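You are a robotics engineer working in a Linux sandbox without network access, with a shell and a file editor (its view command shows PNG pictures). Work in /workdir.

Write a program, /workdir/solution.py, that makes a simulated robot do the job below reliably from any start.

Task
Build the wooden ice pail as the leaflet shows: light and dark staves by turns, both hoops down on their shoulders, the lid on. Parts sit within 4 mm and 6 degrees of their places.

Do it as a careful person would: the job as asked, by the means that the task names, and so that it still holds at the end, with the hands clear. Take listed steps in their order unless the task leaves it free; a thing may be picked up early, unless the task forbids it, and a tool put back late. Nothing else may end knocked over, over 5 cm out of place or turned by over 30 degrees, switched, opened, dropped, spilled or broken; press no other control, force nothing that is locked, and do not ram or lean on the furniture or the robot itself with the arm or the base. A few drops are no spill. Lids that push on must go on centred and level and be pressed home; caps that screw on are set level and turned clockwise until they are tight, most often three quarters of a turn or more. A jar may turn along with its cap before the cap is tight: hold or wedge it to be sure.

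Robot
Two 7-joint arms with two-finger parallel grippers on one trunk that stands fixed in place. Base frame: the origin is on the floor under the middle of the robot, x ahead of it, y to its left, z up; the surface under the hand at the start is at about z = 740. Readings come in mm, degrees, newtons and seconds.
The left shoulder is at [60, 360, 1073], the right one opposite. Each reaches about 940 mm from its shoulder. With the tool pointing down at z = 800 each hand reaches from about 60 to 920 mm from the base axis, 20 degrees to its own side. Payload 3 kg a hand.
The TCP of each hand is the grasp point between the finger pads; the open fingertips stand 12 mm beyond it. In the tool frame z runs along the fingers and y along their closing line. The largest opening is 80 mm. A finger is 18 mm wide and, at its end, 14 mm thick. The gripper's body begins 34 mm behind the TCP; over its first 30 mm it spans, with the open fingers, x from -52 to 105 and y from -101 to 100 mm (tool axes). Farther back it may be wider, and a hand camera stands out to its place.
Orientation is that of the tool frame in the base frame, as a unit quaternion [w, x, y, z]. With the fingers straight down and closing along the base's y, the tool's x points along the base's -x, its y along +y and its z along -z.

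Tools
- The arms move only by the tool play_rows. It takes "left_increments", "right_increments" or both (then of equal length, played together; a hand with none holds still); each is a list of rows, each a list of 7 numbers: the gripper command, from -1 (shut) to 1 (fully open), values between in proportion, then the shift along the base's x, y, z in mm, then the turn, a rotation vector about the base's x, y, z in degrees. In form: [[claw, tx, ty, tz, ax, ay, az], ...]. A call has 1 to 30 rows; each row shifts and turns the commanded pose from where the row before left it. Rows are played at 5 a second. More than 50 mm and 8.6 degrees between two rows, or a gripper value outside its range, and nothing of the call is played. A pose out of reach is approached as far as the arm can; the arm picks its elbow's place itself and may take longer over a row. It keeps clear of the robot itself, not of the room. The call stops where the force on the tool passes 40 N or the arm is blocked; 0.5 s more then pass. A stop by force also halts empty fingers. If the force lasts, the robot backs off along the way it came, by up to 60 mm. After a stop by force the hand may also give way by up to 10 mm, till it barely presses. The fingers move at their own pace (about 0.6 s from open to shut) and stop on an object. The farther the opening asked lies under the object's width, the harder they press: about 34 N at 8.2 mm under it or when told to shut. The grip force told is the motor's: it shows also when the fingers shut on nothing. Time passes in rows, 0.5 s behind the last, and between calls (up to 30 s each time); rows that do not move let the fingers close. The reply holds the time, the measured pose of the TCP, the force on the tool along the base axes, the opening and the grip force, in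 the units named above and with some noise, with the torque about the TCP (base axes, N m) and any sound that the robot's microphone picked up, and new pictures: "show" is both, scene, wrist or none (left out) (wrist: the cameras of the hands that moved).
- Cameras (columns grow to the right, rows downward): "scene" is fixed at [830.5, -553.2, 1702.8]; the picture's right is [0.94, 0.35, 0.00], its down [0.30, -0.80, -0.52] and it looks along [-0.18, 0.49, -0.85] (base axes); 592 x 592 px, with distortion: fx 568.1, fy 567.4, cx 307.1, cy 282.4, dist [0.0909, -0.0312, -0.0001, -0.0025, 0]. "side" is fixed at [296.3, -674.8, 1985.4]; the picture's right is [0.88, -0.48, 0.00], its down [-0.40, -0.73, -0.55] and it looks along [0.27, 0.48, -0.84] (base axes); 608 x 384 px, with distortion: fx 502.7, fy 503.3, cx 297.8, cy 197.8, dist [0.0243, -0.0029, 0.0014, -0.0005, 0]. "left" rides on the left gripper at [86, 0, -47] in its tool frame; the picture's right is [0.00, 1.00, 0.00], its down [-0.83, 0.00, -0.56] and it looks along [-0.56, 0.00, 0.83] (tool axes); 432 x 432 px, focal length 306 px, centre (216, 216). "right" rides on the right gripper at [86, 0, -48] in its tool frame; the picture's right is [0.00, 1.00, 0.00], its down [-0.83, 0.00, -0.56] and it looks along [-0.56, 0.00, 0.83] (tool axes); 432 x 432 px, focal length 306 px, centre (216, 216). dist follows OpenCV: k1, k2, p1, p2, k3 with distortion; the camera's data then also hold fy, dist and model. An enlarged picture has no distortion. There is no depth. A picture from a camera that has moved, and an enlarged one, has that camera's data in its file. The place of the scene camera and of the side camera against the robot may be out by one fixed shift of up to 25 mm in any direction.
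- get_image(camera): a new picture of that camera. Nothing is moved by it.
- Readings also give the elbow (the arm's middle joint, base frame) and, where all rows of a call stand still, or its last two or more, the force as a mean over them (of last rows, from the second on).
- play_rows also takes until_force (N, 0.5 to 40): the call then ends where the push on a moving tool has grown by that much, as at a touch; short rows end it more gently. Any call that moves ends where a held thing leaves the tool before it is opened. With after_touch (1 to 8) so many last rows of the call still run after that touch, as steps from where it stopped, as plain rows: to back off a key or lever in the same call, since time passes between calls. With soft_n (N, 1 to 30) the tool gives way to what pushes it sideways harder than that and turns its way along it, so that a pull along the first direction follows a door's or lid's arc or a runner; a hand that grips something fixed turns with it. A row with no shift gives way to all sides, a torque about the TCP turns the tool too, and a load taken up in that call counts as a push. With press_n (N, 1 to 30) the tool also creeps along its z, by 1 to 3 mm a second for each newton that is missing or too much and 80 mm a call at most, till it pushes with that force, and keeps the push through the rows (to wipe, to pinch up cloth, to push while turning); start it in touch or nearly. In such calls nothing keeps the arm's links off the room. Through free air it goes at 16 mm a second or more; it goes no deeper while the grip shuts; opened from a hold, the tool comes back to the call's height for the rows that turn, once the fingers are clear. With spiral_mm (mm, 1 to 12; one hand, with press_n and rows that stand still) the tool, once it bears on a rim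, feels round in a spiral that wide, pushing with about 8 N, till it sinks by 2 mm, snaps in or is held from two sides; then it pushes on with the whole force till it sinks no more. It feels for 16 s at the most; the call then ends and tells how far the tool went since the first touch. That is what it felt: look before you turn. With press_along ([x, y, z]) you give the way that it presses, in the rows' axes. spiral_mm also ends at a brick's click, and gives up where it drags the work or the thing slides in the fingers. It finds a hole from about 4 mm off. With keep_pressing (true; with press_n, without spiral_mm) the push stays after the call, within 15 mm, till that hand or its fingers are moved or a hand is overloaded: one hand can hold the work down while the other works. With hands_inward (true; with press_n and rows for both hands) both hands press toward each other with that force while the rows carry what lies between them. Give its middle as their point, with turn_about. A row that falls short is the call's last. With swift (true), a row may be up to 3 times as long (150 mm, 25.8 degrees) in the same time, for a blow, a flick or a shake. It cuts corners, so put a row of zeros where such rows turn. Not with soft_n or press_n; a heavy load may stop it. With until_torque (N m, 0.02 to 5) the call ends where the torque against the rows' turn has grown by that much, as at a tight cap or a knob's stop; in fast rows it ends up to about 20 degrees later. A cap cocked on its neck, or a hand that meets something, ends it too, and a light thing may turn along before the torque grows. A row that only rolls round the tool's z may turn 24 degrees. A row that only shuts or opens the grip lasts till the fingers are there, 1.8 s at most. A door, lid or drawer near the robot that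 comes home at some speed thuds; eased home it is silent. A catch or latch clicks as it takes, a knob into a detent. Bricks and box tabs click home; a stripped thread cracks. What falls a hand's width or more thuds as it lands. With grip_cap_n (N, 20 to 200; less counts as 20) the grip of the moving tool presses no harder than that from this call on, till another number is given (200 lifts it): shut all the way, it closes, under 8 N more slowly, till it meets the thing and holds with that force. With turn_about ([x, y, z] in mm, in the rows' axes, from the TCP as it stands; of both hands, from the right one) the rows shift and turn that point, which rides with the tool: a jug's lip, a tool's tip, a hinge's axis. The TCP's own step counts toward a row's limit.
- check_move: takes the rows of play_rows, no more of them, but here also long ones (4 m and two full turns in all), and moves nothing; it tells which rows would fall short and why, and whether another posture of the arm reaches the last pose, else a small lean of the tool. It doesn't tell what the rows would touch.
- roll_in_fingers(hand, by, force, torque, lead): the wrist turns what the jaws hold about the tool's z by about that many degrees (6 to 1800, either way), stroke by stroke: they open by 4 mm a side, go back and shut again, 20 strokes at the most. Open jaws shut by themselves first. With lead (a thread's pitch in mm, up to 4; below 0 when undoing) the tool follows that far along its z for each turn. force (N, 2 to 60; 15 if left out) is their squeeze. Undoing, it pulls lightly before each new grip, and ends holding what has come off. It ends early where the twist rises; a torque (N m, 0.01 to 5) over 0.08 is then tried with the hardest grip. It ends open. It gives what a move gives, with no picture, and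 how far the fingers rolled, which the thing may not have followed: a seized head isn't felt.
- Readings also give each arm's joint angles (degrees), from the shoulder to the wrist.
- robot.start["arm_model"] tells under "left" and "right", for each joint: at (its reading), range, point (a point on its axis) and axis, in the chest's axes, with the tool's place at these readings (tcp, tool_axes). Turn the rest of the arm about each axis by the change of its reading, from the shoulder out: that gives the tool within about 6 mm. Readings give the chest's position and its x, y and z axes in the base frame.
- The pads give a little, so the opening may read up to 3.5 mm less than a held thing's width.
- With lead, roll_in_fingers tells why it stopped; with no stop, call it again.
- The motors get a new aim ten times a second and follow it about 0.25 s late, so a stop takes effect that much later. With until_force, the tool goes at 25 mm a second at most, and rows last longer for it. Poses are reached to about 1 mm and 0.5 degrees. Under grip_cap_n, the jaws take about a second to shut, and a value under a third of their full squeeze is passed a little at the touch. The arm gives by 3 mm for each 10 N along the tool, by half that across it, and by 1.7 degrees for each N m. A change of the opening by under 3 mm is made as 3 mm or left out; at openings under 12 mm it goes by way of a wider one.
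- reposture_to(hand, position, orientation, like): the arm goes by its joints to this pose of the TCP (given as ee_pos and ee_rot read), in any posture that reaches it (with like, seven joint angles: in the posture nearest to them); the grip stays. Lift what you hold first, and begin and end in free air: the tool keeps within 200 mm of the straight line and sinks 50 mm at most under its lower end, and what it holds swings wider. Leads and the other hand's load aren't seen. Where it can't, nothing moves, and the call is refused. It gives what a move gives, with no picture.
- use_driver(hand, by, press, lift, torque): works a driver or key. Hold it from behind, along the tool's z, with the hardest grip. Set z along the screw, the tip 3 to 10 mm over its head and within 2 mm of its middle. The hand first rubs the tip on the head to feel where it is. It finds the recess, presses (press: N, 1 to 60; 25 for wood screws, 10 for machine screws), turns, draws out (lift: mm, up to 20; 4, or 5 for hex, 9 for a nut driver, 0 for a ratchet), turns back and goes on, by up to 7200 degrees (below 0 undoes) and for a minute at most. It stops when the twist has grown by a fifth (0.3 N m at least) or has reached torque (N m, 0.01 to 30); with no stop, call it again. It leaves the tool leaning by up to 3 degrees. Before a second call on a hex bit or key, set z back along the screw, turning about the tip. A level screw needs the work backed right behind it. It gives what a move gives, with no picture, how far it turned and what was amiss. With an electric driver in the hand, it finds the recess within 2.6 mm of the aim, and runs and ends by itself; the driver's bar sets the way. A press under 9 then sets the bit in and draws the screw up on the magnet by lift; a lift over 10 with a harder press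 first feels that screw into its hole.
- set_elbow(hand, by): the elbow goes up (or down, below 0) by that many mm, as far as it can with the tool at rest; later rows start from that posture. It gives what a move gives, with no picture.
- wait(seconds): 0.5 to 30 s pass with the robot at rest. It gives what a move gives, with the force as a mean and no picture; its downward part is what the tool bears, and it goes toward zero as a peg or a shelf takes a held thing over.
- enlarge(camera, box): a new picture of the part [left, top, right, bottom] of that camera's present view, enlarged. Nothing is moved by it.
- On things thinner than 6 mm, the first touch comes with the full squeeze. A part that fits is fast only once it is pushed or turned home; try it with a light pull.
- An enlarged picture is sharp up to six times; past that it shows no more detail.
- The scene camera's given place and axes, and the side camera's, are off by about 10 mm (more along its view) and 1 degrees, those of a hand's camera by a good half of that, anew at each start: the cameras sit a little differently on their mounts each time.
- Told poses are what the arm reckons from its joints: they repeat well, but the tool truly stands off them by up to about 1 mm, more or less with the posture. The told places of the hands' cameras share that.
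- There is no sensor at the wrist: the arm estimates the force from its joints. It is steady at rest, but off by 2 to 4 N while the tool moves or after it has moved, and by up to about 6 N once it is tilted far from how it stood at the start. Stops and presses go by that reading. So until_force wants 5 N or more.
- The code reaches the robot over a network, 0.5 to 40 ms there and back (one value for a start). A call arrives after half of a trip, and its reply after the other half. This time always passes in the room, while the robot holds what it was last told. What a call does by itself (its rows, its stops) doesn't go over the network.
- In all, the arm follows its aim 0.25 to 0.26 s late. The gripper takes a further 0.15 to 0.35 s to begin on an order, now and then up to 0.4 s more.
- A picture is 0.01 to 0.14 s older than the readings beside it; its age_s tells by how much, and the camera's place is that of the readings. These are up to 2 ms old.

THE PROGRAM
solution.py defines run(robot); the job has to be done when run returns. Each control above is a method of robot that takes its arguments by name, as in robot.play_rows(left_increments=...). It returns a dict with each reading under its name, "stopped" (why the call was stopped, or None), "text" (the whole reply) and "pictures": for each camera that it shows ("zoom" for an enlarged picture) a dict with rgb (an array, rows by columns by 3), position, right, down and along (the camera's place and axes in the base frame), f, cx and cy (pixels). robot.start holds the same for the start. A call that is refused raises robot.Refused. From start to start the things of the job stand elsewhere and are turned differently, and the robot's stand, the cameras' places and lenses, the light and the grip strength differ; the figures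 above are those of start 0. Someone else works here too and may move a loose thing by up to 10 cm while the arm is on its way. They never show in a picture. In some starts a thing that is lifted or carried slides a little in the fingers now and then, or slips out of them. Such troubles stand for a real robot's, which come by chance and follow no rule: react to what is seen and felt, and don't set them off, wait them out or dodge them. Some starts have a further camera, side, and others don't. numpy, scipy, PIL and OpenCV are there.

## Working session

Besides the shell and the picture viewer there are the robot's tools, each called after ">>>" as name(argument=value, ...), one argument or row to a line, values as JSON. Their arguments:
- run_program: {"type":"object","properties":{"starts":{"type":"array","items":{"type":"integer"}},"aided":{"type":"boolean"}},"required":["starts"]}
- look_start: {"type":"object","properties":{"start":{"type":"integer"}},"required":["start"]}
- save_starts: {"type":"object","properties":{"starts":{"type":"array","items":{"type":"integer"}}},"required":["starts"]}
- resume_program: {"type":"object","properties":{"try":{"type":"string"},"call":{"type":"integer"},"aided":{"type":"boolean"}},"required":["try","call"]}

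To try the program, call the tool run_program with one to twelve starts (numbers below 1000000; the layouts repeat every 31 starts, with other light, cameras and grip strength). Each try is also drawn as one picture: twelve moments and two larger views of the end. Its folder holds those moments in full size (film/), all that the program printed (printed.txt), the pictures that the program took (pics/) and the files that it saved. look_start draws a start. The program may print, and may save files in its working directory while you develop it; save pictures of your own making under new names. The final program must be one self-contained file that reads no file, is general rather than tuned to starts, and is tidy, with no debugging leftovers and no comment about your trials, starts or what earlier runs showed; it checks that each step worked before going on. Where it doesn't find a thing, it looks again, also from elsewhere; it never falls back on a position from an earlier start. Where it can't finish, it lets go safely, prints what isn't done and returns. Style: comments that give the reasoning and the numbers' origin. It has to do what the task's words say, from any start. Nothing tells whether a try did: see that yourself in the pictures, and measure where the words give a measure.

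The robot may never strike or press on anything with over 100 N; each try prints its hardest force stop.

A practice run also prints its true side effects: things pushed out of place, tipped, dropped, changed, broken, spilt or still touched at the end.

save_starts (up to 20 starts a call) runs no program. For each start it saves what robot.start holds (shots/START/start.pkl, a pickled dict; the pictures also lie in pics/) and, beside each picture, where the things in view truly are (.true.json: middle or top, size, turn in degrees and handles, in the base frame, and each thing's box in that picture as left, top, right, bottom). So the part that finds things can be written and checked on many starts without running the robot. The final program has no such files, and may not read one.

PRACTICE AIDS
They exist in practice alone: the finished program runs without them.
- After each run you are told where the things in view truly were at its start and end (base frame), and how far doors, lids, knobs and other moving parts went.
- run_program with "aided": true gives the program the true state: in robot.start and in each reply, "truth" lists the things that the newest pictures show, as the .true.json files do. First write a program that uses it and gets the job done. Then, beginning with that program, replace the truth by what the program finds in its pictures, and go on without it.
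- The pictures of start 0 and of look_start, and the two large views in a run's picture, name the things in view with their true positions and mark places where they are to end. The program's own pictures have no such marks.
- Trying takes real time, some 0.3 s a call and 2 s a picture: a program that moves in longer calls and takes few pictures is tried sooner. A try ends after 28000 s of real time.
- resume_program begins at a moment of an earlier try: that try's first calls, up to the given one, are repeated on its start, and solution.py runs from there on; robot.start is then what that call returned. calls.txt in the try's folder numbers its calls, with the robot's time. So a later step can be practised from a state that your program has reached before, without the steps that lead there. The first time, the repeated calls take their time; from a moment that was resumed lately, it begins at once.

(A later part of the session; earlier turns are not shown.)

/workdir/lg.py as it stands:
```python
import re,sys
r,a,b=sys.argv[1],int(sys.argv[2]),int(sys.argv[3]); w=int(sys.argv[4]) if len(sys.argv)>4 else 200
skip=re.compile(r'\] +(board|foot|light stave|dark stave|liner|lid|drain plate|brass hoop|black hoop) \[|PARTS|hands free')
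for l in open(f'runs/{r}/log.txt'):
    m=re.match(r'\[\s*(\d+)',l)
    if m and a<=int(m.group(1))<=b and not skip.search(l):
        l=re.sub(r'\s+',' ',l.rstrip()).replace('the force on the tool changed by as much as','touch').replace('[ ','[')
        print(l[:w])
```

>>> run_program(
  starts=[110,112,114,115,116,117],
  aided=true,
)

```text
start 110: the program ran to its end; ended at 1814 s after 878 calls; force stops 0; side effects: none; picture: runs/049_start110/film.png
truly, at the start (base frame, mm): pail foot middle [772.0, -81.0, 764.0], turned -91.0 degrees; light stave middle [628.0, 26.0, 804.0], turned -91.0 degrees; dark stave middle [625.0, -184.0, 804.0], turned -91.0 degrees; light stave middle [629.0, 109.0, 804.0], turned -91.0 degrees; dark stave middle [624.0, -267.0, 804.0], turned -91.0 degrees; light stave middle [630.0, 192.0, 804.0], turned -91.0 degrees; dark stave middle [622.0, -350.0, 804.0], turned -91.0 degrees; light stave middle [631.0, 275.0, 804.0], turned -91.0 degrees; dark stave middle [621.0, -433.0, 804.0], turned -91.0 degrees; black hoop middle [805.0, 276.0, 757.0], turned -20.0 degrees; brass hoop middle [787.0, -399.0, 755.0], turned -1.0 degrees; steel liner middle [824.0, 79.0, 801.0], turned -91.0 degrees; drain plate middle [717.0, -245.0, 793.0], turned -91.0 degrees; pail lid middle [842.0, -240.0, 770.0], turned -91.0 degrees; grey work board middle [742.0, -80.0, 750.0], turned -91.0 degrees
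truly, at the end (base frame, mm): pail foot middle [691.0, -79.0, 764.0], turned -82.0 degrees; light stave middle [633.0, -88.0, 814.0], turned -81.0 degrees; dark stave middle [644.0, -44.0, 814.0], turned -126.0 degrees; light stave middle [700.0, -137.0, 814.0], turned 9.0 degrees; dark stave middle [716.0, -177.0, 761.0], turned 102.0 degrees; light stave middle [682.0, -21.0, 814.0], turned -172.0 degrees; dark stave middle [622.0, -350.0, 804.0], turned -91.0 degrees; light stave middle [748.0, -70.0, 814.0], turned 98.0 degrees; dark stave middle [621.0, -433.0, 804.0], turned -91.0 degrees; black hoop middle [805.0, 276.0, 757.0], turned -20.0 degrees; brass hoop middle [787.0, -399.0, 755.0], turned -1.0 degrees; steel liner middle [631.0, 275.0, 813.0], turned -86.0 degrees; drain plate middle [717.0, -245.0, 793.0], turned -91.0 degrees; pail lid middle [841.0, -240.0, 770.0], turned -91.0 degrees; door lever middle [389.0, 572.0, 1021.0], turned to -0.0 degrees (shut 0.0, open 40.0)
truly, parts that move: door lever turns from 0 (shut) to 40 (open) degrees: -0 at the start, -0 to -0 on the way, -0 at the end
Setback: toppled on purpose.
Setback: the left arm was stopped on its way: stopped in row 6 (left hand): the held thing left the tool; the commanded pose is now the measured one.
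Setback: toppled on purpose.
Setback: the fingers missed the light stave.
Setback: toppled on purpose.
Setback: no way to move the dark stave.
Setback: no way to move the dark stave.
Setback: no way to move the dark stave.
Setback: no way to move the dark stave.
Setback: no way to move the dark stave.
Setback: no way to move the dark stave.
Setback: no way to move the dark stave.
Setback: no way to move the dark stave.
Setback: no way to move the dark stave.
Setback: no way to move the dark stave.
Setback: no way to move the dark stave.
Setback: no way to move the dark stave.
Setback: no way to move the dark stave.
Not finished: no way to move the dark stave.  Not on the pail: dark stave, dark stave, dark stave, black hoop, brass hoop, liner, drain plate, lid.
calls 878 pics 194 robot time 1813.5 real 2048 cpu 705 elbows 383.1 -447.1

start 112: the program ran to its end; ended at 1380 s after 681 calls; force stops 2, the hardest at 45 N; side effects: none; picture: runs/049_start112/film.png
truly, at the start (base frame, mm): pail foot middle [760.0, -48.0, 764.0], turned -92.0 degrees; light stave middle [617.0, 62.0, 804.0], turned -92.0 degrees; dark stave middle [611.0, -148.0, 804.0], turned -92.0 degrees; light stave middle [620.0, 145.0, 804.0], turned -92.0 degrees; dark stave middle [609.0, -231.0, 804.0], turned -92.0 degrees; light stave middle [622.0, 227.0, 804.0], turned -92.0 degrees; dark stave middle [606.0, -314.0, 804.0], turned -92.0 degrees; light stave middle [625.0, 310.0, 804.0], turned -92.0 degrees; dark stave middle [604.0, -397.0, 804.0], turned -92.0 degrees; black hoop middle [763.0, 282.0, 757.0], turned -178.0 degrees; brass hoop middle [763.0, -378.0, 755.0], turned -171.0 degrees; steel liner middle [746.0, 137.0, 801.0], turned 172.0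 degrees; drain plate middle [694.0, -220.0, 793.0], turned -57.0 degrees; pail lid middle [827.0, -208.0, 770.0], turned -92.0 degrees; grey work board middle [730.0, -47.0, 750.0], turned -92.0 degrees; door lever middle [389.0, 622.0, 1021.0], turned to -0.0 degrees (shut 0.0, open 40.0)
truly, at the end (base frame, mm): pail foot middle [713.0, -44.0, 764.0], turned -78.0 degrees; light stave middle [656.0, -55.0, 814.0], turned -78.0 degrees; dark stave middle [611.0, -148.0, 804.0], turned -92.0 degrees; light stave middle [599.0, -19.0, 755.0], turned -7.0 degrees; dark stave middle [609.0, -231.0, 804.0], turned -92.0 degrees; light stave middle [677.0, 198.0, 804.0], turned -90.0 degrees; dark stave middle [607.0, -314.0, 804.0], turned -92.0 degrees; light stave middle [625.0, 310.0, 804.0], turned -92.0 degrees; dark stave middle [604.0, -397.0, 804.0], turned -92.0 degrees; black hoop middle [764.0, 282.0, 757.0], turned -178.0 degrees; brass hoop middle [763.0, -378.0, 755.0], turned -171.0 degrees; steel liner middle [776.0, 151.0, 801.0], turned 163.0 degrees; drain plate middle [694.0, -220.0, 793.0], turned -57.0 degrees; pail lid middle [827.0, -208.0, 770.0], turned -92.0 degrees; door lever middle [389.0, 622.0, 1021.0], turned to -0.0 degrees (shut 0.0, open 40.0)
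truly, parts that move: door lever turns from 0 (shut) to 40 (open) degrees: -0 at the start, -0 to -0 on the way, -0 at the end
Setback: toppled on purpose.
Setback: the light stave is not seen in the fingers.
Setback: the light stave is not seen in the fingers.
Setback: the fingers missed the light stave.
Setback: the light stave is not seen in the fingers.
Setback: the light stave is not seen in the fingers.
Setback: the light stave is not seen in the fingers.
Not finished: no headway.  Not on the pail: light stave, light stave, light stave, dark stave, dark stave, dark stave, dark stave, black hoop, brass hoop, liner, drain plate, lid.
calls 681 pics 120 robot time 1380.5 real 1633 cpu 530 elbows 425.0 -381.9

start 114: the program ran to its end; ended at 2281 s after 1222 calls; force stops 0; side effects: none; picture: runs/049_start114/film.png
truly, at the start (base frame, mm): pail foot middle [757.0, 10.0, 764.0], turned -89.0 degrees; light stave middle [609.0, 112.0, 804.0], turned -89.0 degrees; dark stave middle [614.0, -98.0, 804.0], turned -89.0 degrees; light stave middle [607.0, 195.0, 804.0], turned -89.0 degrees; dark stave middle [616.0, -181.0, 804.0], turned -89.0 degrees; light stave middle [605.0, 278.0, 804.0], turned -89.0 degrees; dark stave middle [618.0, -264.0, 804.0], turned -89.0 degrees; light stave middle [603.0, 361.0, 804.0], turned -89.0 degrees; dark stave middle [620.0, -347.0, 804.0], turned -89.0 degrees; black hoop middle [791.0, 339.0, 757.0], turned -149.0 degrees; brass hoop middle [754.0, -325.0, 755.0], turned 131.0 degrees; steel liner middle [803.0, 172.0, 801.0], turned -89.0 degrees; drain plate middle [709.0, -156.0, 793.0], turned -89.0 degrees; pail lid middle [833.0, -146.0, 770.0], turned -89.0 degrees; grey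 work board middle [727.0, 10.0, 750.0], turned -89.0 degrees; door lever middle [389.0, 622.0, 1021.0], turned to -0.0 degrees (shut 0.0, open 40.0)
truly, at the end (base frame, mm): pail foot middle [725.0, 4.0, 764.0], turned -70.0 degrees; light stave middle [670.0, -15.0, 814.0], turned -70.0 degrees; dark stave middle [749.0, 57.0, 814.0], turned 155.0 degrees; light stave middle [705.0, 59.0, 814.0], turned -160.0 degrees; dark stave middle [666.0, 360.0, 804.0], turned -120.0 degrees; light stave middle [745.0, -51.0, 814.0], turned 20.0 degrees; dark stave middle [672.0, 29.0, 814.0], turned -115.0 degrees; light stave middle [780.0, 24.0, 814.0], turned 111.0 degrees; dark stave middle [620.0, -347.0, 804.0], turned -89.0 degrees; black hoop middle [791.0, 339.0, 757.0], turned -149.0 degrees; brass hoop middle [754.0, -325.0, 755.0], turned 131.0 degrees; steel liner middle [615.0, -98.0, 813.0], turned -99.0 degrees; drain plate middle [608.0, 278.0, 797.0], turned -79.0 degrees; pail lid middle [609.0, 113.0, 782.0], turned -100.0 degrees; door lever middle [389.0, 622.0, 1021.0], turned to -0.0 degrees (shut 0.0, open 40.0)
truly, parts that move: door lever turns from 0 (shut) to 40 (open) degrees: -0 at the start, -0 to -0 on the way, -0 at the end
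Setback: toppled on purpose.
Setback: the light stave is not seen in the fingers.
Setback: toppled on purpose.
Setback: toppled on purpose.
Setback: the dark stave is not seen in the fingers.
Setback: the dark stave is not seen in the fingers.
Setback: the dark stave is not seen in the fingers.
Setback: the dark stave is not seen in the fingers.
Setback: the right arm was stopped on its way: stopped in row 9 (right hand): the held thing left the tool; the commanded pose is now the measured one.
Setback: the fingers missed the dark stave.
The pail is built.
calls 1222 pics 212 robot time 2280.1 real 2454 cpu 707 elbows 411.9 -441.2

start 115: the program ran to its end; ended at 1253 s after 684 calls; force stops 0; side effects: none; picture: runs/049_start115/film.png
truly, at the start (base frame, mm): pail foot middle [820.0, -21.0, 764.0], turned 76.0 degrees; light stave middle [609.0, 79.0, 804.0], turned -89.0 degrees; dark stave middle [613.0, -131.0, 804.0], turned -89.0 degrees; light stave middle [608.0, 162.0, 804.0], turned -89.0 degrees; dark stave middle [614.0, -214.0, 804.0], turned -89.0 degrees; light stave middle [606.0, 245.0, 804.0], turned -89.0 degrees; dark stave middle [616.0, -297.0, 804.0], turned -89.0 degrees; light stave middle [605.0, 328.0, 804.0], turned -89.0 degrees; dark stave middle [617.0, -379.0, 804.0], turned -89.0 degrees; black hoop middle [762.0, 340.0, 757.0], turned -22.0 degrees; brass hoop middle [762.0, -331.0, 755.0], turned -170.0 degrees; steel liner middle [804.0, 138.0, 801.0], turned -89.0 degrees; drain plate middle [707.0, -189.0, 793.0], turned -89.0 degrees; pail lid middle [831.0, -180.0, 770.0], turned -89.0 degrees; grey work board middle [727.0, -24.0, 750.0], turned -89.0 degrees
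truly, at the end (base frame, mm): pail foot middle [716.0, -42.0, 764.0], turned 56.0 degrees; light stave middle [659.0, -55.0, 814.0], turned -79.0 degrees; dark stave middle [748.0, 6.0, 814.0], turned 146.0 degrees; light stave middle [728.0, -100.0, 814.0], turned 12.0 degrees; dark stave middle [667.0, -10.0, 814.0], turned -123.0 degrees; light stave middle [704.0, 15.0, 814.0], turned -168.0 degrees; dark stave middle [616.0, -297.0, 804.0], turned -89.0 degrees; light stave middle [773.0, -31.0, 814.0], turned 101.0 degrees; dark stave middle [617.0, -380.0, 804.0], turned -89.0 degrees; black hoop middle [762.0, 340.0, 757.0], turned -22.0 degrees; brass hoop middle [762.0, -331.0, 755.0], turned -170.0 degrees; steel liner middle [804.0, 138.0, 801.0], turned -89.0 degrees; drain plate middle [707.0, -189.0, 793.0], turned -89.0 degrees; pail lid middle [831.0, -180.0, 770.0], turned -89.0 degrees; door lever middle [389.0, 672.0, 1021.0], turned to -0.0 degrees (shut 0.0, open 40.0)
truly, parts that move: door lever turns from 0 (shut) to 40 (open) degrees: -0 at the start, -0 to -0 on the way, -0 at the end
Setback: toppled on purpose.
Setback: toppled on purpose.
Setback: toppled on purpose.
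The pail is built.
calls 684 pics 126 robot time 1252.2 real 1442 cpu 339 elbows 439.1 -459.1

start 116: the program ran to its end; ended at 1131 s after 610 calls; force stops 0; side effects: none; picture: runs/049_start116/film.png
truly, at the start (base frame, mm): pail foot middle [769.0, 25.0, 764.0], turned -90.0 degrees; light stave middle [624.0, 130.0, 804.0], turned -90.0 degrees; dark stave middle [623.0, -80.0, 804.0], turned -90.0 degrees; light stave middle [624.0, 213.0, 804.0], turned -90.0 degrees; dark stave middle [622.0, -163.0, 804.0], turned -90.0 degrees; light stave middle [624.0, 296.0, 804.0], turned -90.0 degrees; dark stave middle [622.0, -246.0, 804.0], turned -90.0 degrees; light stave middle [625.0, 379.0, 804.0], turned -90.0 degrees; dark stave middle [621.0, -329.0, 804.0], turned -90.0 degrees; black hoop middle [803.0, 410.0, 757.0], turned 62.0 degrees; brass hoop middle [787.0, -294.0, 755.0], turned 0.0 degrees; steel liner middle [863.0, 193.0, 801.0], turned 87.0 degrees; drain plate middle [716.0, -140.0, 793.0], turned -90.0 degrees; pail lid middle [840.0, -134.0, 770.0], turned -90.0 degrees; grey work board middle [739.0, 25.0, 750.0], turned -90.0 degrees
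truly, at the end (base frame, mm): pail foot middle [730.0, 24.0, 764.0], turned -61.0 degrees; light stave middle [678.0, -4.0, 814.0], turned -61.0 degrees; dark stave middle [623.0, -80.0, 804.0], turned -90.0 degrees; light stave middle [758.0, -27.0, 814.0], turned 29.0 degrees; dark stave middle [622.0, -163.0, 804.0], turned -90.0 degrees; light stave middle [701.0, 75.0, 814.0], turned -151.0 degrees; dark stave middle [622.0, -246.0, 804.0], turned -90.0 degrees; light stave middle [728.0, -75.0, 761.0], turned 78.0 degrees; dark stave middle [621.0, -329.0, 804.0], turned -90.0 degrees; black hoop middle [803.0, 410.0, 757.0], turned 62.0 degrees; brass hoop middle [787.0, -294.0, 755.0], turned 0.0 degrees; steel liner middle [863.0, 193.0, 801.0], turned 87.0 degrees; drain plate middle [716.0, -140.0, 793.0], turned -90.0 degrees; pail lid middle [840.0, -134.0, 770.0], turned -90.0 degrees
Setback: toppled on purpose.
Setback: the left arm was stopped on its way: stopped in row 9 (left hand): the held thing left the tool; the commanded pose is now the measured one.
Setback: toppled on purpose.
Setback: no way to move the light stave.
Setback: no way to move the light stave.
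Setback: no way to move the light stave.
Setback: no way to move the light stave.
Setback: no way to move the light stave.
Setback: no way to move the light stave.
Setback: no way to move the light stave.
Setback: no way to move the light stave.
Setback: no way to move the light stave.
Setback: no way to move the light stave.
Setback: no way to move the light stave.
Setback: no way to move the light stave.
Not finished: no way to move the light stave.  Not on the pail: light stave, dark stave, dark stave, dark stave, dark stave, black hoop, brass hoop, liner, drain plate, lid.
calls 610 pics 143 robot time 1131.0 real 1278 cpu 356 elbows 381.0 -412.1

start 117: the program ran to its end; ended at 977 s after 552 calls; force stops 0; side effects: none; picture: runs/049_start117/film.png
truly, at the start (base frame, mm): pail foot middle [770.0, 23.0, 764.0], turned -87.0 degrees; light stave middle [619.0, 120.0, 804.0], turned -87.0 degrees; dark stave middle [631.0, -90.0, 804.0], turned -87.0 degrees; light stave middle [615.0, 203.0, 804.0], turned -87.0 degrees; dark stave middle [635.0, -172.0, 804.0], turned -87.0 degrees; light stave middle [610.0, 286.0, 804.0], turned -87.0 degrees; dark stave middle [639.0, -255.0, 804.0], turned -87.0 degrees; light stave middle [606.0, 369.0, 804.0], turned -87.0 degrees; dark stave middle [644.0, -338.0, 804.0], turned -87.0 degrees; black hoop middle [789.0, 372.0, 757.0], turned 132.0 degrees; brass hoop middle [807.0, -293.0, 755.0], turned 3.0 degrees; steel liner middle [811.0, 186.0, 801.0], turned -87.0 degrees; drain plate middle [727.0, -144.0, 793.0], turned -87.0 degrees; pail lid middle [851.0, -131.0, 770.0], turned -87.0 degrees; grey work board middle [740.0, 21.0, 750.0], turned -87.0 degrees
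truly, at the end (base frame, mm): pail foot middle [726.0, 12.0, 764.0], turned -67.0 degrees; light stave middle [672.0, -10.0, 814.0], turned -67.0 degrees; dark stave middle [631.0, -90.0, 804.0], turned -87.0 degrees; light stave middle [748.0, -42.0, 814.0], turned 23.0 degrees; dark stave middle [635.0, -173.0, 804.0], turned -87.0 degrees; light stave middle [703.0, 66.0, 814.0], turned -157.0 degrees; dark stave middle [639.0, -255.0, 804.0], turned -87.0 degrees; light stave middle [704.0, -91.0, 764.0], turned 93.0 degrees; dark stave middle [644.0, -338.0, 804.0], turned -87.0 degrees; black hoop middle [789.0, 372.0, 757.0], turned 132.0 degrees; brass hoop middle [807.0, -293.0, 755.0], turned 3.0 degrees; steel liner middle [811.0, 186.0, 801.0], turned -87.0 degrees; drain plate middle [727.0, -145.0, 793.0], turned -87.0 degrees; pail lid middle [851.0, -131.0, 770.0], turned -87.0 degrees
truly, parts that move: door lever turns from 0 (shut) to 40 (open) degrees: -0 at the start, -0 to -0 on the way, -0 at the end
Setback: toppled on purpose.
Setback: toppled on purpose.
Setback: no way to move the light stave.
Setback: no way to move the light stave.
Setback: no way to move the light stave.
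Setback: no way to move the light stave.
Setback: no way to move the light stave.
Setback: no way to move the light stave.
Setback: no way to move the light stave.
Setback: no way to move the light stave.
Setback: no way to move the light stave.
Setback: no way to move the light stave.
Setback: no way to move the light stave.
Setback: no way to move the light stave.
Setback: no way to move the light stave.
Not finished: no way to move the light stave.  Not on the pail: light stave, dark stave, dark stave, dark stave, dark stave, black hoop, brass hoop, liner, drain plate, lid.
calls 552 pics 135 robot time 977.1 real 1098 cpu 279 elbows 382.0 -428.0
```

```bash
cd /workdir; ls runs | tail -8; python lg.py 049_start112 120 700 175 | grep -v -E "look |meas|trim|\] (board|foot|light|dark|liner|lid|drain|brass|black) |plan |=== |set aside|swung|hands free|PARTS" | head -70
```

```text
047_start110
048_start110
049_start110
049_start112
049_start114
049_start115
049_start116
049_start117
[125 t 200.0] TOPPLED light stave [609.96 -15.56 749.09] phi 165
[125 t 200.0] SETBACK in advance toppled on purpose []
[148 t 232.2] again light stave found [610.53 -37.03 753.98] lean 93 xz -1.00 [0.81, 0.81, 0.81, 0.65, 0.65, 0.65]
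[148 t 232.2] ASIDE light stave [610.53 -37.03 753.98] lean 93
[164 t 232.2] DRAG from [610.53 -37.03 753.98] to [596.48 -16.35 753.98] tilt 15
[168 t 302.1] STOP row 10 (left hand): touch [-0.5, 1.3, 1.6] [614.5, -13.9, 776.4] w 0.0 []
[169 t 304.2] STOP row 8 (left hand): the force on the tool passed its limit at 40 [-0.3, 0.6, 0.9] [613.2, -12.2, 776.3] w 0.0 [334.0, 285.1, 1235.2] [8.4, 46.8, 24.7, 104.7,
[192 t 339.2] again light stave found [608.79 -35.3 753.88] lean 93 xz -1.00 [0.81, 0.81, 0.65, 0.64, 0.56, 0.56]
[192 t 339.2] DRAGGED [608.79 -35.3 753.88] lean 93
[192 t 339.2] ASIDE light stave [608.79 -35.3 753.88] lean 93
[206 t 339.2] DRAG from [608.79 -35.3 753.88] to [594.88 -14.53 753.88] tilt 15
[210 t 404.7] STOP row 10 (left hand): touch [0.7, 0.9, 2.3] [612.7, -13.0, 776.3] w 0.0 []
[234 t 442.7] again light stave found [595.32 -15.97 753.61] lean 93 xz -1.00 [0.74, 0.74, 0.74, 0.74, 0.74, 0.62]
[234 t 442.7] DRAGGED [595.32 -15.97 753.61] lean 93
[234 t 442.7] ASIDE light stave [595.32 -15.97 753.61] lean 93
[236 t 442.7] ASIDE liner [744.87 136.91 801.69] lean 0
[247 t 492.0] took liner w 2.9 f 32.7 inhand [-0.13 -0.37 0.24 -0.14 0.05 0.05] [] F [0.6, 1.6, 1.2]
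[253 t 498.6] check held False [-0.13 0. 0.24 0. 0.05 0. ] [0.5, 0.5] w 2.9
[256 t 510.9] STOP row 14 (left hand): touch [-0.8, -0.1, 2.7] [734.1, 175.7, 852.3] w 2.9 []
[261 t 518.8] set down
[261 t 518.8] ASIDE light stave [595.32 -15.97 753.61] lean 93
[274 t 540.2] took light stave w 50.8 f 32.4 inhand [1.3 -0.1 -1.42 0.55 -0. -0.11] [] F [-3.1, -1.2, 4.9]
[276 t 544.4] hand over from left [-1.8 -0.09 8.78 0. 75. 0. ] to [8.1 0. 101.5 180. -0. 0. ]
[284 t 553.5] check held False [1.3 -0. -1.42 0. -0. 0. ] [0.15, 0.25, 0.21] w 50.2
[286 t 556.3] SETBACK in hand_over the light stave is not seen in the fingers []
[287 t 557.0] put back
[296 t 582.0] STOP row 9 (left hand): touch w [-0.8, 1.7, 0.7] [604.1, 32.6, 772.0] w 48.7 []
[320 t 618.9] again light stave found [597.78 -15.54 753.65] lean 93 xz -1.00 [0.75, 0.75, 0.75, 0.74, 0.62, 0.62]
[320 t 618.9] again liner found [774.48 150.77 801.72] lean 0 xz -0.01 [0.71, 0.71, 0.71, 0.71, 0.7, 0.7]
[320 t 618.9] ASIDE light stave [597.78 -15.54 753.65] lean 93
[333 t 668.9] took light stave w 50.8 f 32.6 inhand [0.61 0.74 -1.97 0.14 0.1 -0.06] [] F [0.0, -2.3, 3.4]
[335 t 673.1] hand over from right [-1.61 0.05 8.81 109.58 -0. 142.8 ] to [8.1 0. 101.5 180. -0. 0. ]
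[343 t 683.8] check held False [0.61 -0. -1.97 0. 0.1 0. ] [0.26, 0.32, 0.31] w 50.2
[345 t 686.8] SETBACK in hand_over the light stave is not seen in the fingers []
[346 t 687.5] put back
[355 t 716.1] STOP row 11 (right hand): touch [0.7, -0.5, 1.6] [604.4, 30.3, 772.5] w 48.7 []
[379 t 751.8] again light stave found [596.16 -15.27 753.47] lean 93 xz -1.00 [0.75, 0.74, 0.74, 0.74, 0.74, 0.74]
[379 t 751.8] ASIDE light stave [596.16 -15.27 753.47] lean 93
[392 t 800.3] STOP row 1 (left hand): the force on the tool passed its limit at 45 [1.1, 1.2, -0.4] [604.2, 33.6, 766.9] w 56.5 [329.0, 296.2, 1247.0] [6.7, 44.2, 22.8, 108.7,
[394 t 802.7] SETBACK in take the fingers missed the light stave []
[417 t 836.5] ASIDE light stave [597.54 -17.12 753.94] lean 93
[430 t 865.6] took light stave w 51.6 f 33.0 inhand [2.63 0.17 -2.79 0.24 0.05 0.02] [] F [1.3, -0.8, 0.8]
[432 t 869.8] hand over from right [-2.2 0.03 8.12 90. -0. 155.88] to [8.1 0. 101.5 180. -0. 0. ]
[440 t 880.5] check held False [2.63 0. -2.79 -0. 0.05 -0. ] [0.48, 0.51, 0.47] w 51.6
[442 t 883.7] SETBACK in hand_over the light stave is not seen in the fingers []
[443 t 884.4] put back
[448 t 893.1] REFUSED reposture_to it found no way there; nothing moved
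[454 t 916.6] STOP row 13 (right hand): touch [-1.0, -1.7, -0.1] [603.3, 29.5, 764.3] w 51.6 []
[478 t 952.7] again light stave found [596.66 -17.69 753.54] lean 93 xz -1.00 [0.74, 0.74, 0.74, 0.74, 0.74, 0.62]
[478 t 952.7] ASIDE light stave [596.66 -17.69 753.54] lean 93
[491 t1003.5] took light stave w 50.2 f 32.3 inhand [1.65 0.09 -0.65 -0.43 0.03 -0.1 ] [] F [1.0, -3.2, 5.7]
[493 t1007.7] hand over from right [-1.56 -0.01 8.79 109.58 -0. 142.8 ] to [8.1 0. 101.5 180. -0. 0. ]
[501 t1018.4] check held False [1.65 0. -0.65 -0. 0.03 -0. ] [0.21, 0.22, 0.23] w 48.7
[503 t1021.3] SETBACK in hand_over the light stave is not seen in the fingers []
[504 t1022.0] put back
[513 t1049.8] STOP row 7 (right hand): touch [1.8, -0.9, -1.3] [603.3, 27.7, 772.9] w 48.7 []
[537 t1085.8] again light stave found [599.67 -18.99 753.55] lean 93 xz -1.00 [0.73, 0.73, 0.73, 0.73, 0.73, 0.61]
[537 t1085.8] ASIDE light stave [599.67 -18.99 753.55] lean 93
[550 t1136.8] took light stave w 51.6 f 33.4 inhand [2.24 0.07 -3.52 0.09 0.26 0.09] [] F [0.0, -1.5, 2.3]
[552 t1141.0] hand over from right [-2.72 0.13 8.09 90. -0. 155.88] to [8.1 0. 101.5 180. -0. 0. ]
[560 t1151.7] check held False [2.24 0. -3.52 0. 0.26 0. ] [0.46, 0.5, 0.45] w 51.6
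[562 t1155.3] SETBACK in hand_over the light stave is not seen in the fingers []
[563 t1156.0] put back
[568 t1164.5] REFUSED reposture_to it found no way there; nothing moved
[598 t1224.2] again light stave found [599.26 -19.4 753.63] lean 93 xz -1.00 [0.74, 0.74, 0.74, 0.74, 0.74, 0.74]
[598 t1224.2] ASIDE light stave [599.26 -19.4 753.63] lean 93
[600 t1224.2] ASIDE light stave [621.72 228. 804.74] lean 1
[611 t1270.8] took light stave w 8.1 f 33.1 inhand [-0.18 0.13 -0.1 0.11 0.13 0.03] [] F [1.2, -0.2, 1.6]
[617 t1277.8] check held True [-4.96 -0.04 -1.66 0.04 0.24 -0.06] [0.46, 0.66, 0.66] w 8.1
[620 t1285.4] STOP row 11 (left hand): touch [0.2, 0.2, 0.9] [679.5, 199.1, 849.8] w 8.1 []
```

```bash
cd /workdir && ls && wc -l src/*.py && cat mk.sh && ls runs | tail -20
```

```text
dev
lay.py
lg.py
m.py
mk.sh
mont.py
pics
rs.sh
runs
shots
show.py
solution.py
src
start0
v
   100 src/10_head.py
   281 src/20_shapes.py
   300 src/30_vision.py
   214 src/40_arm.py
   261 src/50_parts.py
   394 src/60_bench.py
   275 src/65_plan.py
   395 src/70_job.py
  2220 total
#!/bin/bash
cd /workdir
if [ "$1" = final ]; then cat src/[0-9]*.py > solution.py; else cat src/[0-9]*.py dev/hooks.py $@ > solution.py; fi
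python -m pyflakes solution.py 2>/dev/null; python -c "import solution" ; rm -f log.txt
045_start109
045_start110
045_start111
045_start112
045_start113
045_start114
045_start115
045_start116
045_start117
045_start118
045_start119
046_start110
047_start110
048_start110
049_start110
049_start112
049_start114
049_start115
049_start116
049_start117
```

```bash
cd /workdir && cat src/65_plan.py
```

```text
# --------------------------------------------------- choosing how to do it

ORDER = ('light stave', 'dark stave', 'black hoop', 'brass hoop', 'liner', 'drain plate', 'lid')
# place: the part's pose to be, in the foot's frame; blockers: loose parts in the hand's way.
Plan = namedtuple('Plan', 'part arm grip place blockers')
# Costs are in about the worth of one degree of tilt at a hoop's lug.
BLOCKER_COST = 45.0
DRAG = 45.0             # in a move this short, the 42 mm palm can't pass a thing that it clears at both ends
MOST_SWING = 46.0       # further off the vertical, a hand can't stand a part on the board and stay clear of it


class Planner(Bench):
    drawn = False               # whether the pail has been drawn to a better place

    def to_do(self):
        """The parts that aren't on the pail, in the leaflet's order.  Of like staves, one
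        in a hand comes first, then a toppled one, then the nearest."""
        def turn(part):
            held = any(arm.held is part for arm in self.arms)
            distance = norm(part.middle() - self.foot.middle())
            return ORDER.index(part.name), not held, not has_fallen(part.pose()), distance

        return sorted((p for p in self.parts if p.seat is None), key=turn)

    def free_seats(self, part):
        """The places that the leaflet leaves for a part."""
        taken = defaultdict(list)
        for p in self.pail()[1:]:
            taken[p.name].append(heading(p.seat[:3, 0]))
        if part.kind == 'stave':
            turns = 90 * np.arange(4) + (45 if part.name == 'dark stave' else 0)
            turns = [t for t in turns if all(abs(wrap(t - u)) > 1 for u in taken[part.name])]
        elif part.kind.endswith('hoop'):        # lugs over light staves, and over each other
            others = taken['black hoop'] + taken['brass hoop']
            turns = others[0] + np.array([0, 180]) if others else (0, 90, 180, 270)
        else:
            turns = np.arange(0, 360, 30)
        return seats(part.kind, turns)

    def free_spots(self, part, keep_clear):
        """Places where a part can stand, away from other things and from some points."""
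        radius = norm(part.shape.cloud[:, :2] - part.shape.middle[:2], axis=1).max()

        def room_at(points, things):
            things = [t for t in things if t is not part]
            # The middles count too, so that nothing is stood inside a hoop.
            taken = np.vstack([self.cloud(things), keep_clear] + [t.middle() for t in things])
            return KDTree(taken[:, :2]).query(points[:, :2])[0] - radius

        # A part may jut out over the board's ends, as the hoops do at first.
        points = apply(self.board.pose(), grid(*[span(half, 10) for half in BOARD_HALF - (radius + 5, 35)], [0]))
        room = room_at(points, self.things())
        if is_round(part.kind):         # these also stand well on the two rails of an empty holder
            tops = apply(self.board.pose(), HOLDERS + RAIL_HEIGHT * UP)
            points, room = np.vstack([points, tops]), np.r_[room, np.minimum(room_at(tops, self.things()[1:]), 20)]
        # More than 45 mm of room is of no use; then the shorter way counts.
        worth = np.minimum(room, 45) - 0.05 * norm(points - part.middle(), axis=1)
        spots = []
        for k in np.argsort(-worth):
            if (room[k] > 8 and len(spots) < (30 if part.kind == 'stave' else 12)
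                    and all(norm(points[k] - p) > 45 for p in spots)):
                spots.append(points[k])
        return self.places_at(part, spots)

    def places_at(self, part, spots):
        turns = np.arange(0, 360, 60 if is_round(part.kind) else 30)
        return [inv(self.foot.pose()) @ pose(p, rot('z', a)) @ pose(part.shape.middle * (-1, -1, 0))
                for p in spots for a in turns]

    def handy(self, part, places):
        """Those of the places from which one arm can bring a part on to a free seat."""
        foot, pail, seats = self.foot.pose(), self.pail(), self.free_seats(part)

        def reaches(arm, grip, place):
            return self.strain(arm, foot @ place @ grip.T, BOARD_Z + 2 * PAIL_TOP) < 20

        def fits(grip, seat):
            gaps = self.gaps(part, foot @ seat, grip, grip.leaving)
            return min(gaps[p] for p in pail) >= 1

        ways = [(arm, grip) for arm, grip in itertools.product(self.arms, grips(part.kind))
                if any(reaches(arm, grip, seat) and fits(grip, seat) for seat in seats)]
        return [place for place in places if any(reaches(arm, grip, place) for arm, grip in ways)]

    def plan_aside(self, part, keep_clear, blocker_cost=np.inf):
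        """The way to stand a part on a free spot, or None."""
        spots, ways = self.free_spots(part, keep_clear), [*grips(part.kind), *spare_grips(part.kind)]
        # The middle of the foot, which both arms reach, is free for the stave whose turn it is.
        middle = [self.foot.pose()[:3, 3] + FOOT_TOP * UP] if part.kind == 'stave' and part is self.to_do()[0] else []
        plans = (self.plan(part, ways, places, blocker_cost)
                 for places in (self.handy(part, spots), self.places_at(part, middle), spots) if places)
        return next(filter(None, plans), None)

    def gaps(self, part, rest, grip, opening):
        """The hand's clearance from each thing on its way down to a part at a pose, and as it shuts there."""
        T = rest @ grip.T
        hand = np.vstack([hand_boxes(opening), [[(-9.5, -opening / 2, -7), (9.5, opening / 2, 12)]]])
        gaps = {part: box_gap(BODY_BOXES, apply(inv(grip.T), part.shape.cloud))}
        for thing in self.things():
            if thing is not part:
                points = self.cloud([thing])
                points = points[norm(points[:, :2] - T[:2, 3], axis=1) < 170 + 1.5 * (180 - lean(T))]
                gaps[thing] = min(box_gap(hand, apply(inv(backed(T, rise, grip.axial)), points))
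                                  for rise in (0, 12, 28, 50, 80))
        return gaps

    def walled_in(self, T):
        """Whether the hand's body would meet the board, the leaflet or the wall."""
        x, y, z = apply(inv(self.board.pose()) @ T, BODY_OUTLINE).T
        # The leaflet leans back at about 45 degrees from 200 mm behind the board's middle,
        # and there is a wall beyond the table's end, some 200 mm to the left of the board.
        return min(z.min(), 0.7 * (z - x + 200).min(), BOARD_HALF[1] + 175 - y.max()) < 4

    def strain(self, arm, T, height):
        """How near its limits the arm is at T and straight above it; infinite if beyond them."""
        stretch = max(arm.stretch(T), arm.stretch(raised(T, height - T[2, 3])))
        room = arm.roll_room(T) if stretch < STRETCH_LIMIT + 6 and not self.walled_in(T) else -1
        return np.inf if room < 0 else 0.6 * max(0.0, stretch - 680) + 0.5 * max(0.0, 40 - room)

    def rescue_grips(self, part):
        """The ways to take a toppled part such that this hand or, after it, the other one can stand it up."""
        rest, ground = part.pose(), Ground([self.board] + self.pail())
        for grip in cross_grips(part.kind, span(135, 15)):
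            T = rest @ grip.T
            sweep = grip.width / 2 + np.array([-1, 12, 25])     # of the fingertips as they shut
            tips = apply(T, grid((-9, 9), np.r_[-sweep, sweep], [12]))
            rise = max(0.0, ground.depth(tips) + 1.2)
            # Pads that end up to 4 mm above a stave's edges still hold it by its bevels.
            if lean(T) > 130 and tips[:, 2].min() + rise < apply(T, (0, 0, 2.5))[2] + 4:
                grip = grip._replace(T=inv(rest) @ raised(T, rise))
                swing = swing_of(grip)
                last = second_grip(part.kind, grip) if swing > MOST_SWING else grip._replace(dislike=0.3 * swing)
                if last and box_gap(BODY_BOXES, apply(inv(grip.T), part.shape.cloud)) > 4:
                    yield grip._replace(dislike=last.dislike + 0.5 * (180 - lean(T)) + 0.5 * rise)

    def plan(self, part, ways, places, blocker_cost=np.inf):
        """Of the grips and places, the pair that leaves the most reach and room; or None.  Each check
        adds to a pair's cost, and is made only when that pair is the cheapest so far."""
        rest, foot = part.pose(), self.foot.pose()
        loose = [p for p in self.parts if p.seat is None and p is not part]
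        top = self.cloud([t for t in self.things() if t is not part])[:, 2].max() + HEADROOM
        queue, count = [], itertools.count()

        def defer(cost, check, *arguments):
            if cost < np.inf:
                heapq.heappush(queue, (cost, next(count), check, arguments))

        def crowding(*clearances):
            gaps = {t: min(c[t] for c in clearances) for t in clearances[0]}
            blockers = [p for p in loose if gaps[p] < 3]
            least = min(gap for t, gap in gaps.items() if t not in blockers)
            return (np.inf if least < 1 else 2.0 * max(0.0, 6 - least)) + sum(blocker_cost for _ in blockers), blockers

        def room_to_take(cost, arm, grip, height):
            gaps = self.gaps(part, rest, grip, grip.coming)
            defer(cost + crowding(gaps)[0], reach_to_put, arm, grip, height, gaps)

        def reach_to_put(cost, arm, grip, height, gaps):
            yaw = arm.angles(rest @ grip.T)[0]
            for place in places:
                put = foot @ place @ grip.T
                extra = self.strain(arm, put, height)
                if extra < np.inf:
                    extra += 0.02 * abs(arm.angles(put)[0] - yaw)
                    if part.kind == 'black hoop':       # the leaflet has the lugs left and right
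                        extra += 15 * abs(place[0, 0])
                    defer(cost + extra, room_to_put, arm, grip, height, gaps, place)

        def room_to_put(cost, arm, grip, height, gaps, place):
            both, blockers = crowding(gaps, self.gaps(part, foot @ place, grip, grip.leaving))
            defer(cost - crowding(gaps)[0] + both, robot_agrees, Plan(part, arm, grip, place, blockers), height)

        def robot_agrees(_, plan, height):
            arm, pick, put = plan.arm, rest @ plan.grip.T, foot @ plan.place @ plan.grip.T
            self.make_way(arm)
            return plan if arm.can_follow(arm.route(arm.aim, pick, height) + arm.route(pick, put, height)) else None

        held = [(arm, arm.grip._replace(T=inv(part.node.T))) for arm in self.arms if arm.held is part]
        for arm, grip in held or itertools.product(self.arms, ways):
            pick, height = rest @ grip.T, top + hang(part, grip.T[:3, :3], grip.T)
            cost = grip.dislike + (self.strain(arm, pick, height) if lean(pick) > 100 else np.inf)
            cost += 0.1 * max(0.0, arm.side * (rest[1, 3] - foot[1, 3]))        # into the other arm's half
            # What has failed twice is tried another way, if there is one.
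            cost += 10 * sum(norm(to_vector(inv(pick) @ T)) < 10 for T in part.tried[1:])
            defer(cost, room_to_take, arm, grip, height)
        while queue:
            cost, _, check, arguments = heapq.heappop(queue)
            plan = check(cost, *arguments)
            if plan:
                return plan
        return None

    def if_clearable(self, plan):
        """The plan, unless something that is in its way can't be set aside."""
        return plan if plan and all(self.plan_aside(p, self.hand_room(plan)) for p in plan.blockers) else None

    def plan_rescue(self, part, blocker_cost):
        """The way to take a toppled part up from where it lies, or None."""
        here = [inv(self.foot.pose()) @ part.pose()]
        return self.if_clearable(self.plan(part, self.rescue_grips(part), here, blocker_cost))

    def plan_drag(self, stave):
        """The way to drag a toppled stave towards the nearest place where it can be taken, or None."""
        rest, points = stave.pose(), self.cloud([stave])
        ground = Ground([t for t in self.things() if t is not stave])
        slack = np.clip(ground.depth(points), 0, 6) + 2         # its pose may have it a little too low

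        def helps(shift):
            """Whether it gets there without climbing or nearing the table's edge, and can be taken there."""
            x, y, _ = apply(inv(self.board.pose()), stave.middle() + shift)
            on_table = abs(x) < BOARD_HALF[0] - 15 and abs(y) < BOARD_HALF[1] + 70
            if not on_table or ground.depth(points + np.linspace(0, shift, 20)[:, None]) > slack:
                return False
            stave.put(pose(shift) @ rest, LOOSE)
            plan = self.plan_rescue(stave, BLOCKER_COST)
            stave.put(rest, LOOSE)
            return bool(plan)

        for length in (25, DRAG, 2 * DRAG, 3 * DRAG):
            places = [inv(self.foot.pose()) @ pose(min(length, DRAG) * way) @ rest
                      for way in circle(1, 0, 16) @ rot('z', heading(rest[:3, 2])).T if helps(length * way)]
            plan = places and self.if_clearable(self.plan(stave, presses(rest), places, BLOCKER_COST))
            if plan:
                return plan
        return None

    def hand_room(self, plan):
        """Points of the space that the hand needs for a plan, as high up as a loose part may reach."""
        hand = hand_shape(hand_boxes(plan.grip.coming)).cloud
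        points = np.vstack([apply(T @ plan.grip.T, hand) for T in (plan.part.pose(), self.foot.pose() @ plan.place)])
        return points[points[:, 2] < BOARD_Z + STAVE_HEIGHT + 10]

    def handle_seat(self):
        """The place of the light stave nearest to the robot, by which the pail is drawn."""
        return min(seats('stave', 90 * np.arange(4)), key=lambda seat: (self.foot.pose() @ seat)[0, 3])

    def work_place(self):
        """How the pail should be slid for all free slots to be in reach: (its poses on the way, points
        of the lane, parts that stand in the lane); None if it stands well enough as it is."""
        foot, needs = self.foot.pose(), []
        for stave in {p.name: p for p in self.parts if p.kind == 'stave' and p.seat is None}.values():
            arm = self.arms[stave.name == 'dark stave']         # each kind stands on its own side
            tools = np.array([[seat @ grip.T for grip in grips('stave') if grip.dislike < 6]
                              for seat in self.free_seats(stave)])
            needs.append((arm, np.array([tools, raised(tools, STAVE_HEIGHT + 20)])))

        def stretch(T):
            return max(arm.stretch(T @ tools).max(0).min(1).max() for arm, tools in needs)

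        if stretch(foot) < STRETCH_LIMIT - (0 if self.drawn else 12):
            return None
        # The foot drags with 3 to 4 N.  Pulled along its face, the stave would swivel in the fingers,
        # so the foot is turned till the stave faces the way to go, drawn, and turned again.
        options, outwards = [], self.handle_seat()[:3, 0]
        for first, length, total in grid(span(60, 5), np.arange(0, 201, 8), span(30, 5)):
            A = foot @ turned('z', first)
            B = A @ pose(length * outwards)
            C = B @ turned('z', total - first)
            handling = 0.04 * length + 0.06 * (abs(first) + abs(total - first))
            options.append((max(stretch(C), STRETCH_LIMIT - 30) + handling, [A, B, C]))
        trees = {t: KDTree(self.cloud([t])[:, :2]) for t in self.things() if t not in self.pail()}
        best = (stretch(foot) - 6, None)        # a smaller gain isn't worth the handling
        for cost, way in sorted(options, key=lambda option: option[0]):
            if cost >= best[0]:
                break
            line = np.linspace(foot[:3, 3], way[-1][:3, 3], 12)
            # The foot's corners reach out 75 mm, and a finger on a stave 87 mm.
            blockers = [t for t, tree in trees.items()
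                        if tree.query(line[:, :2])[0].min() < (80 if t is self.board else 92)]
            cost += sum(np.inf if t.kind in ('board', 'stave') else 12.0 for t in blockers)
            if cost < best[0]:
                best = (cost, (way, np.vstack([p + circle(92, 0) for p in line]), blockers))
        return best[1]
```

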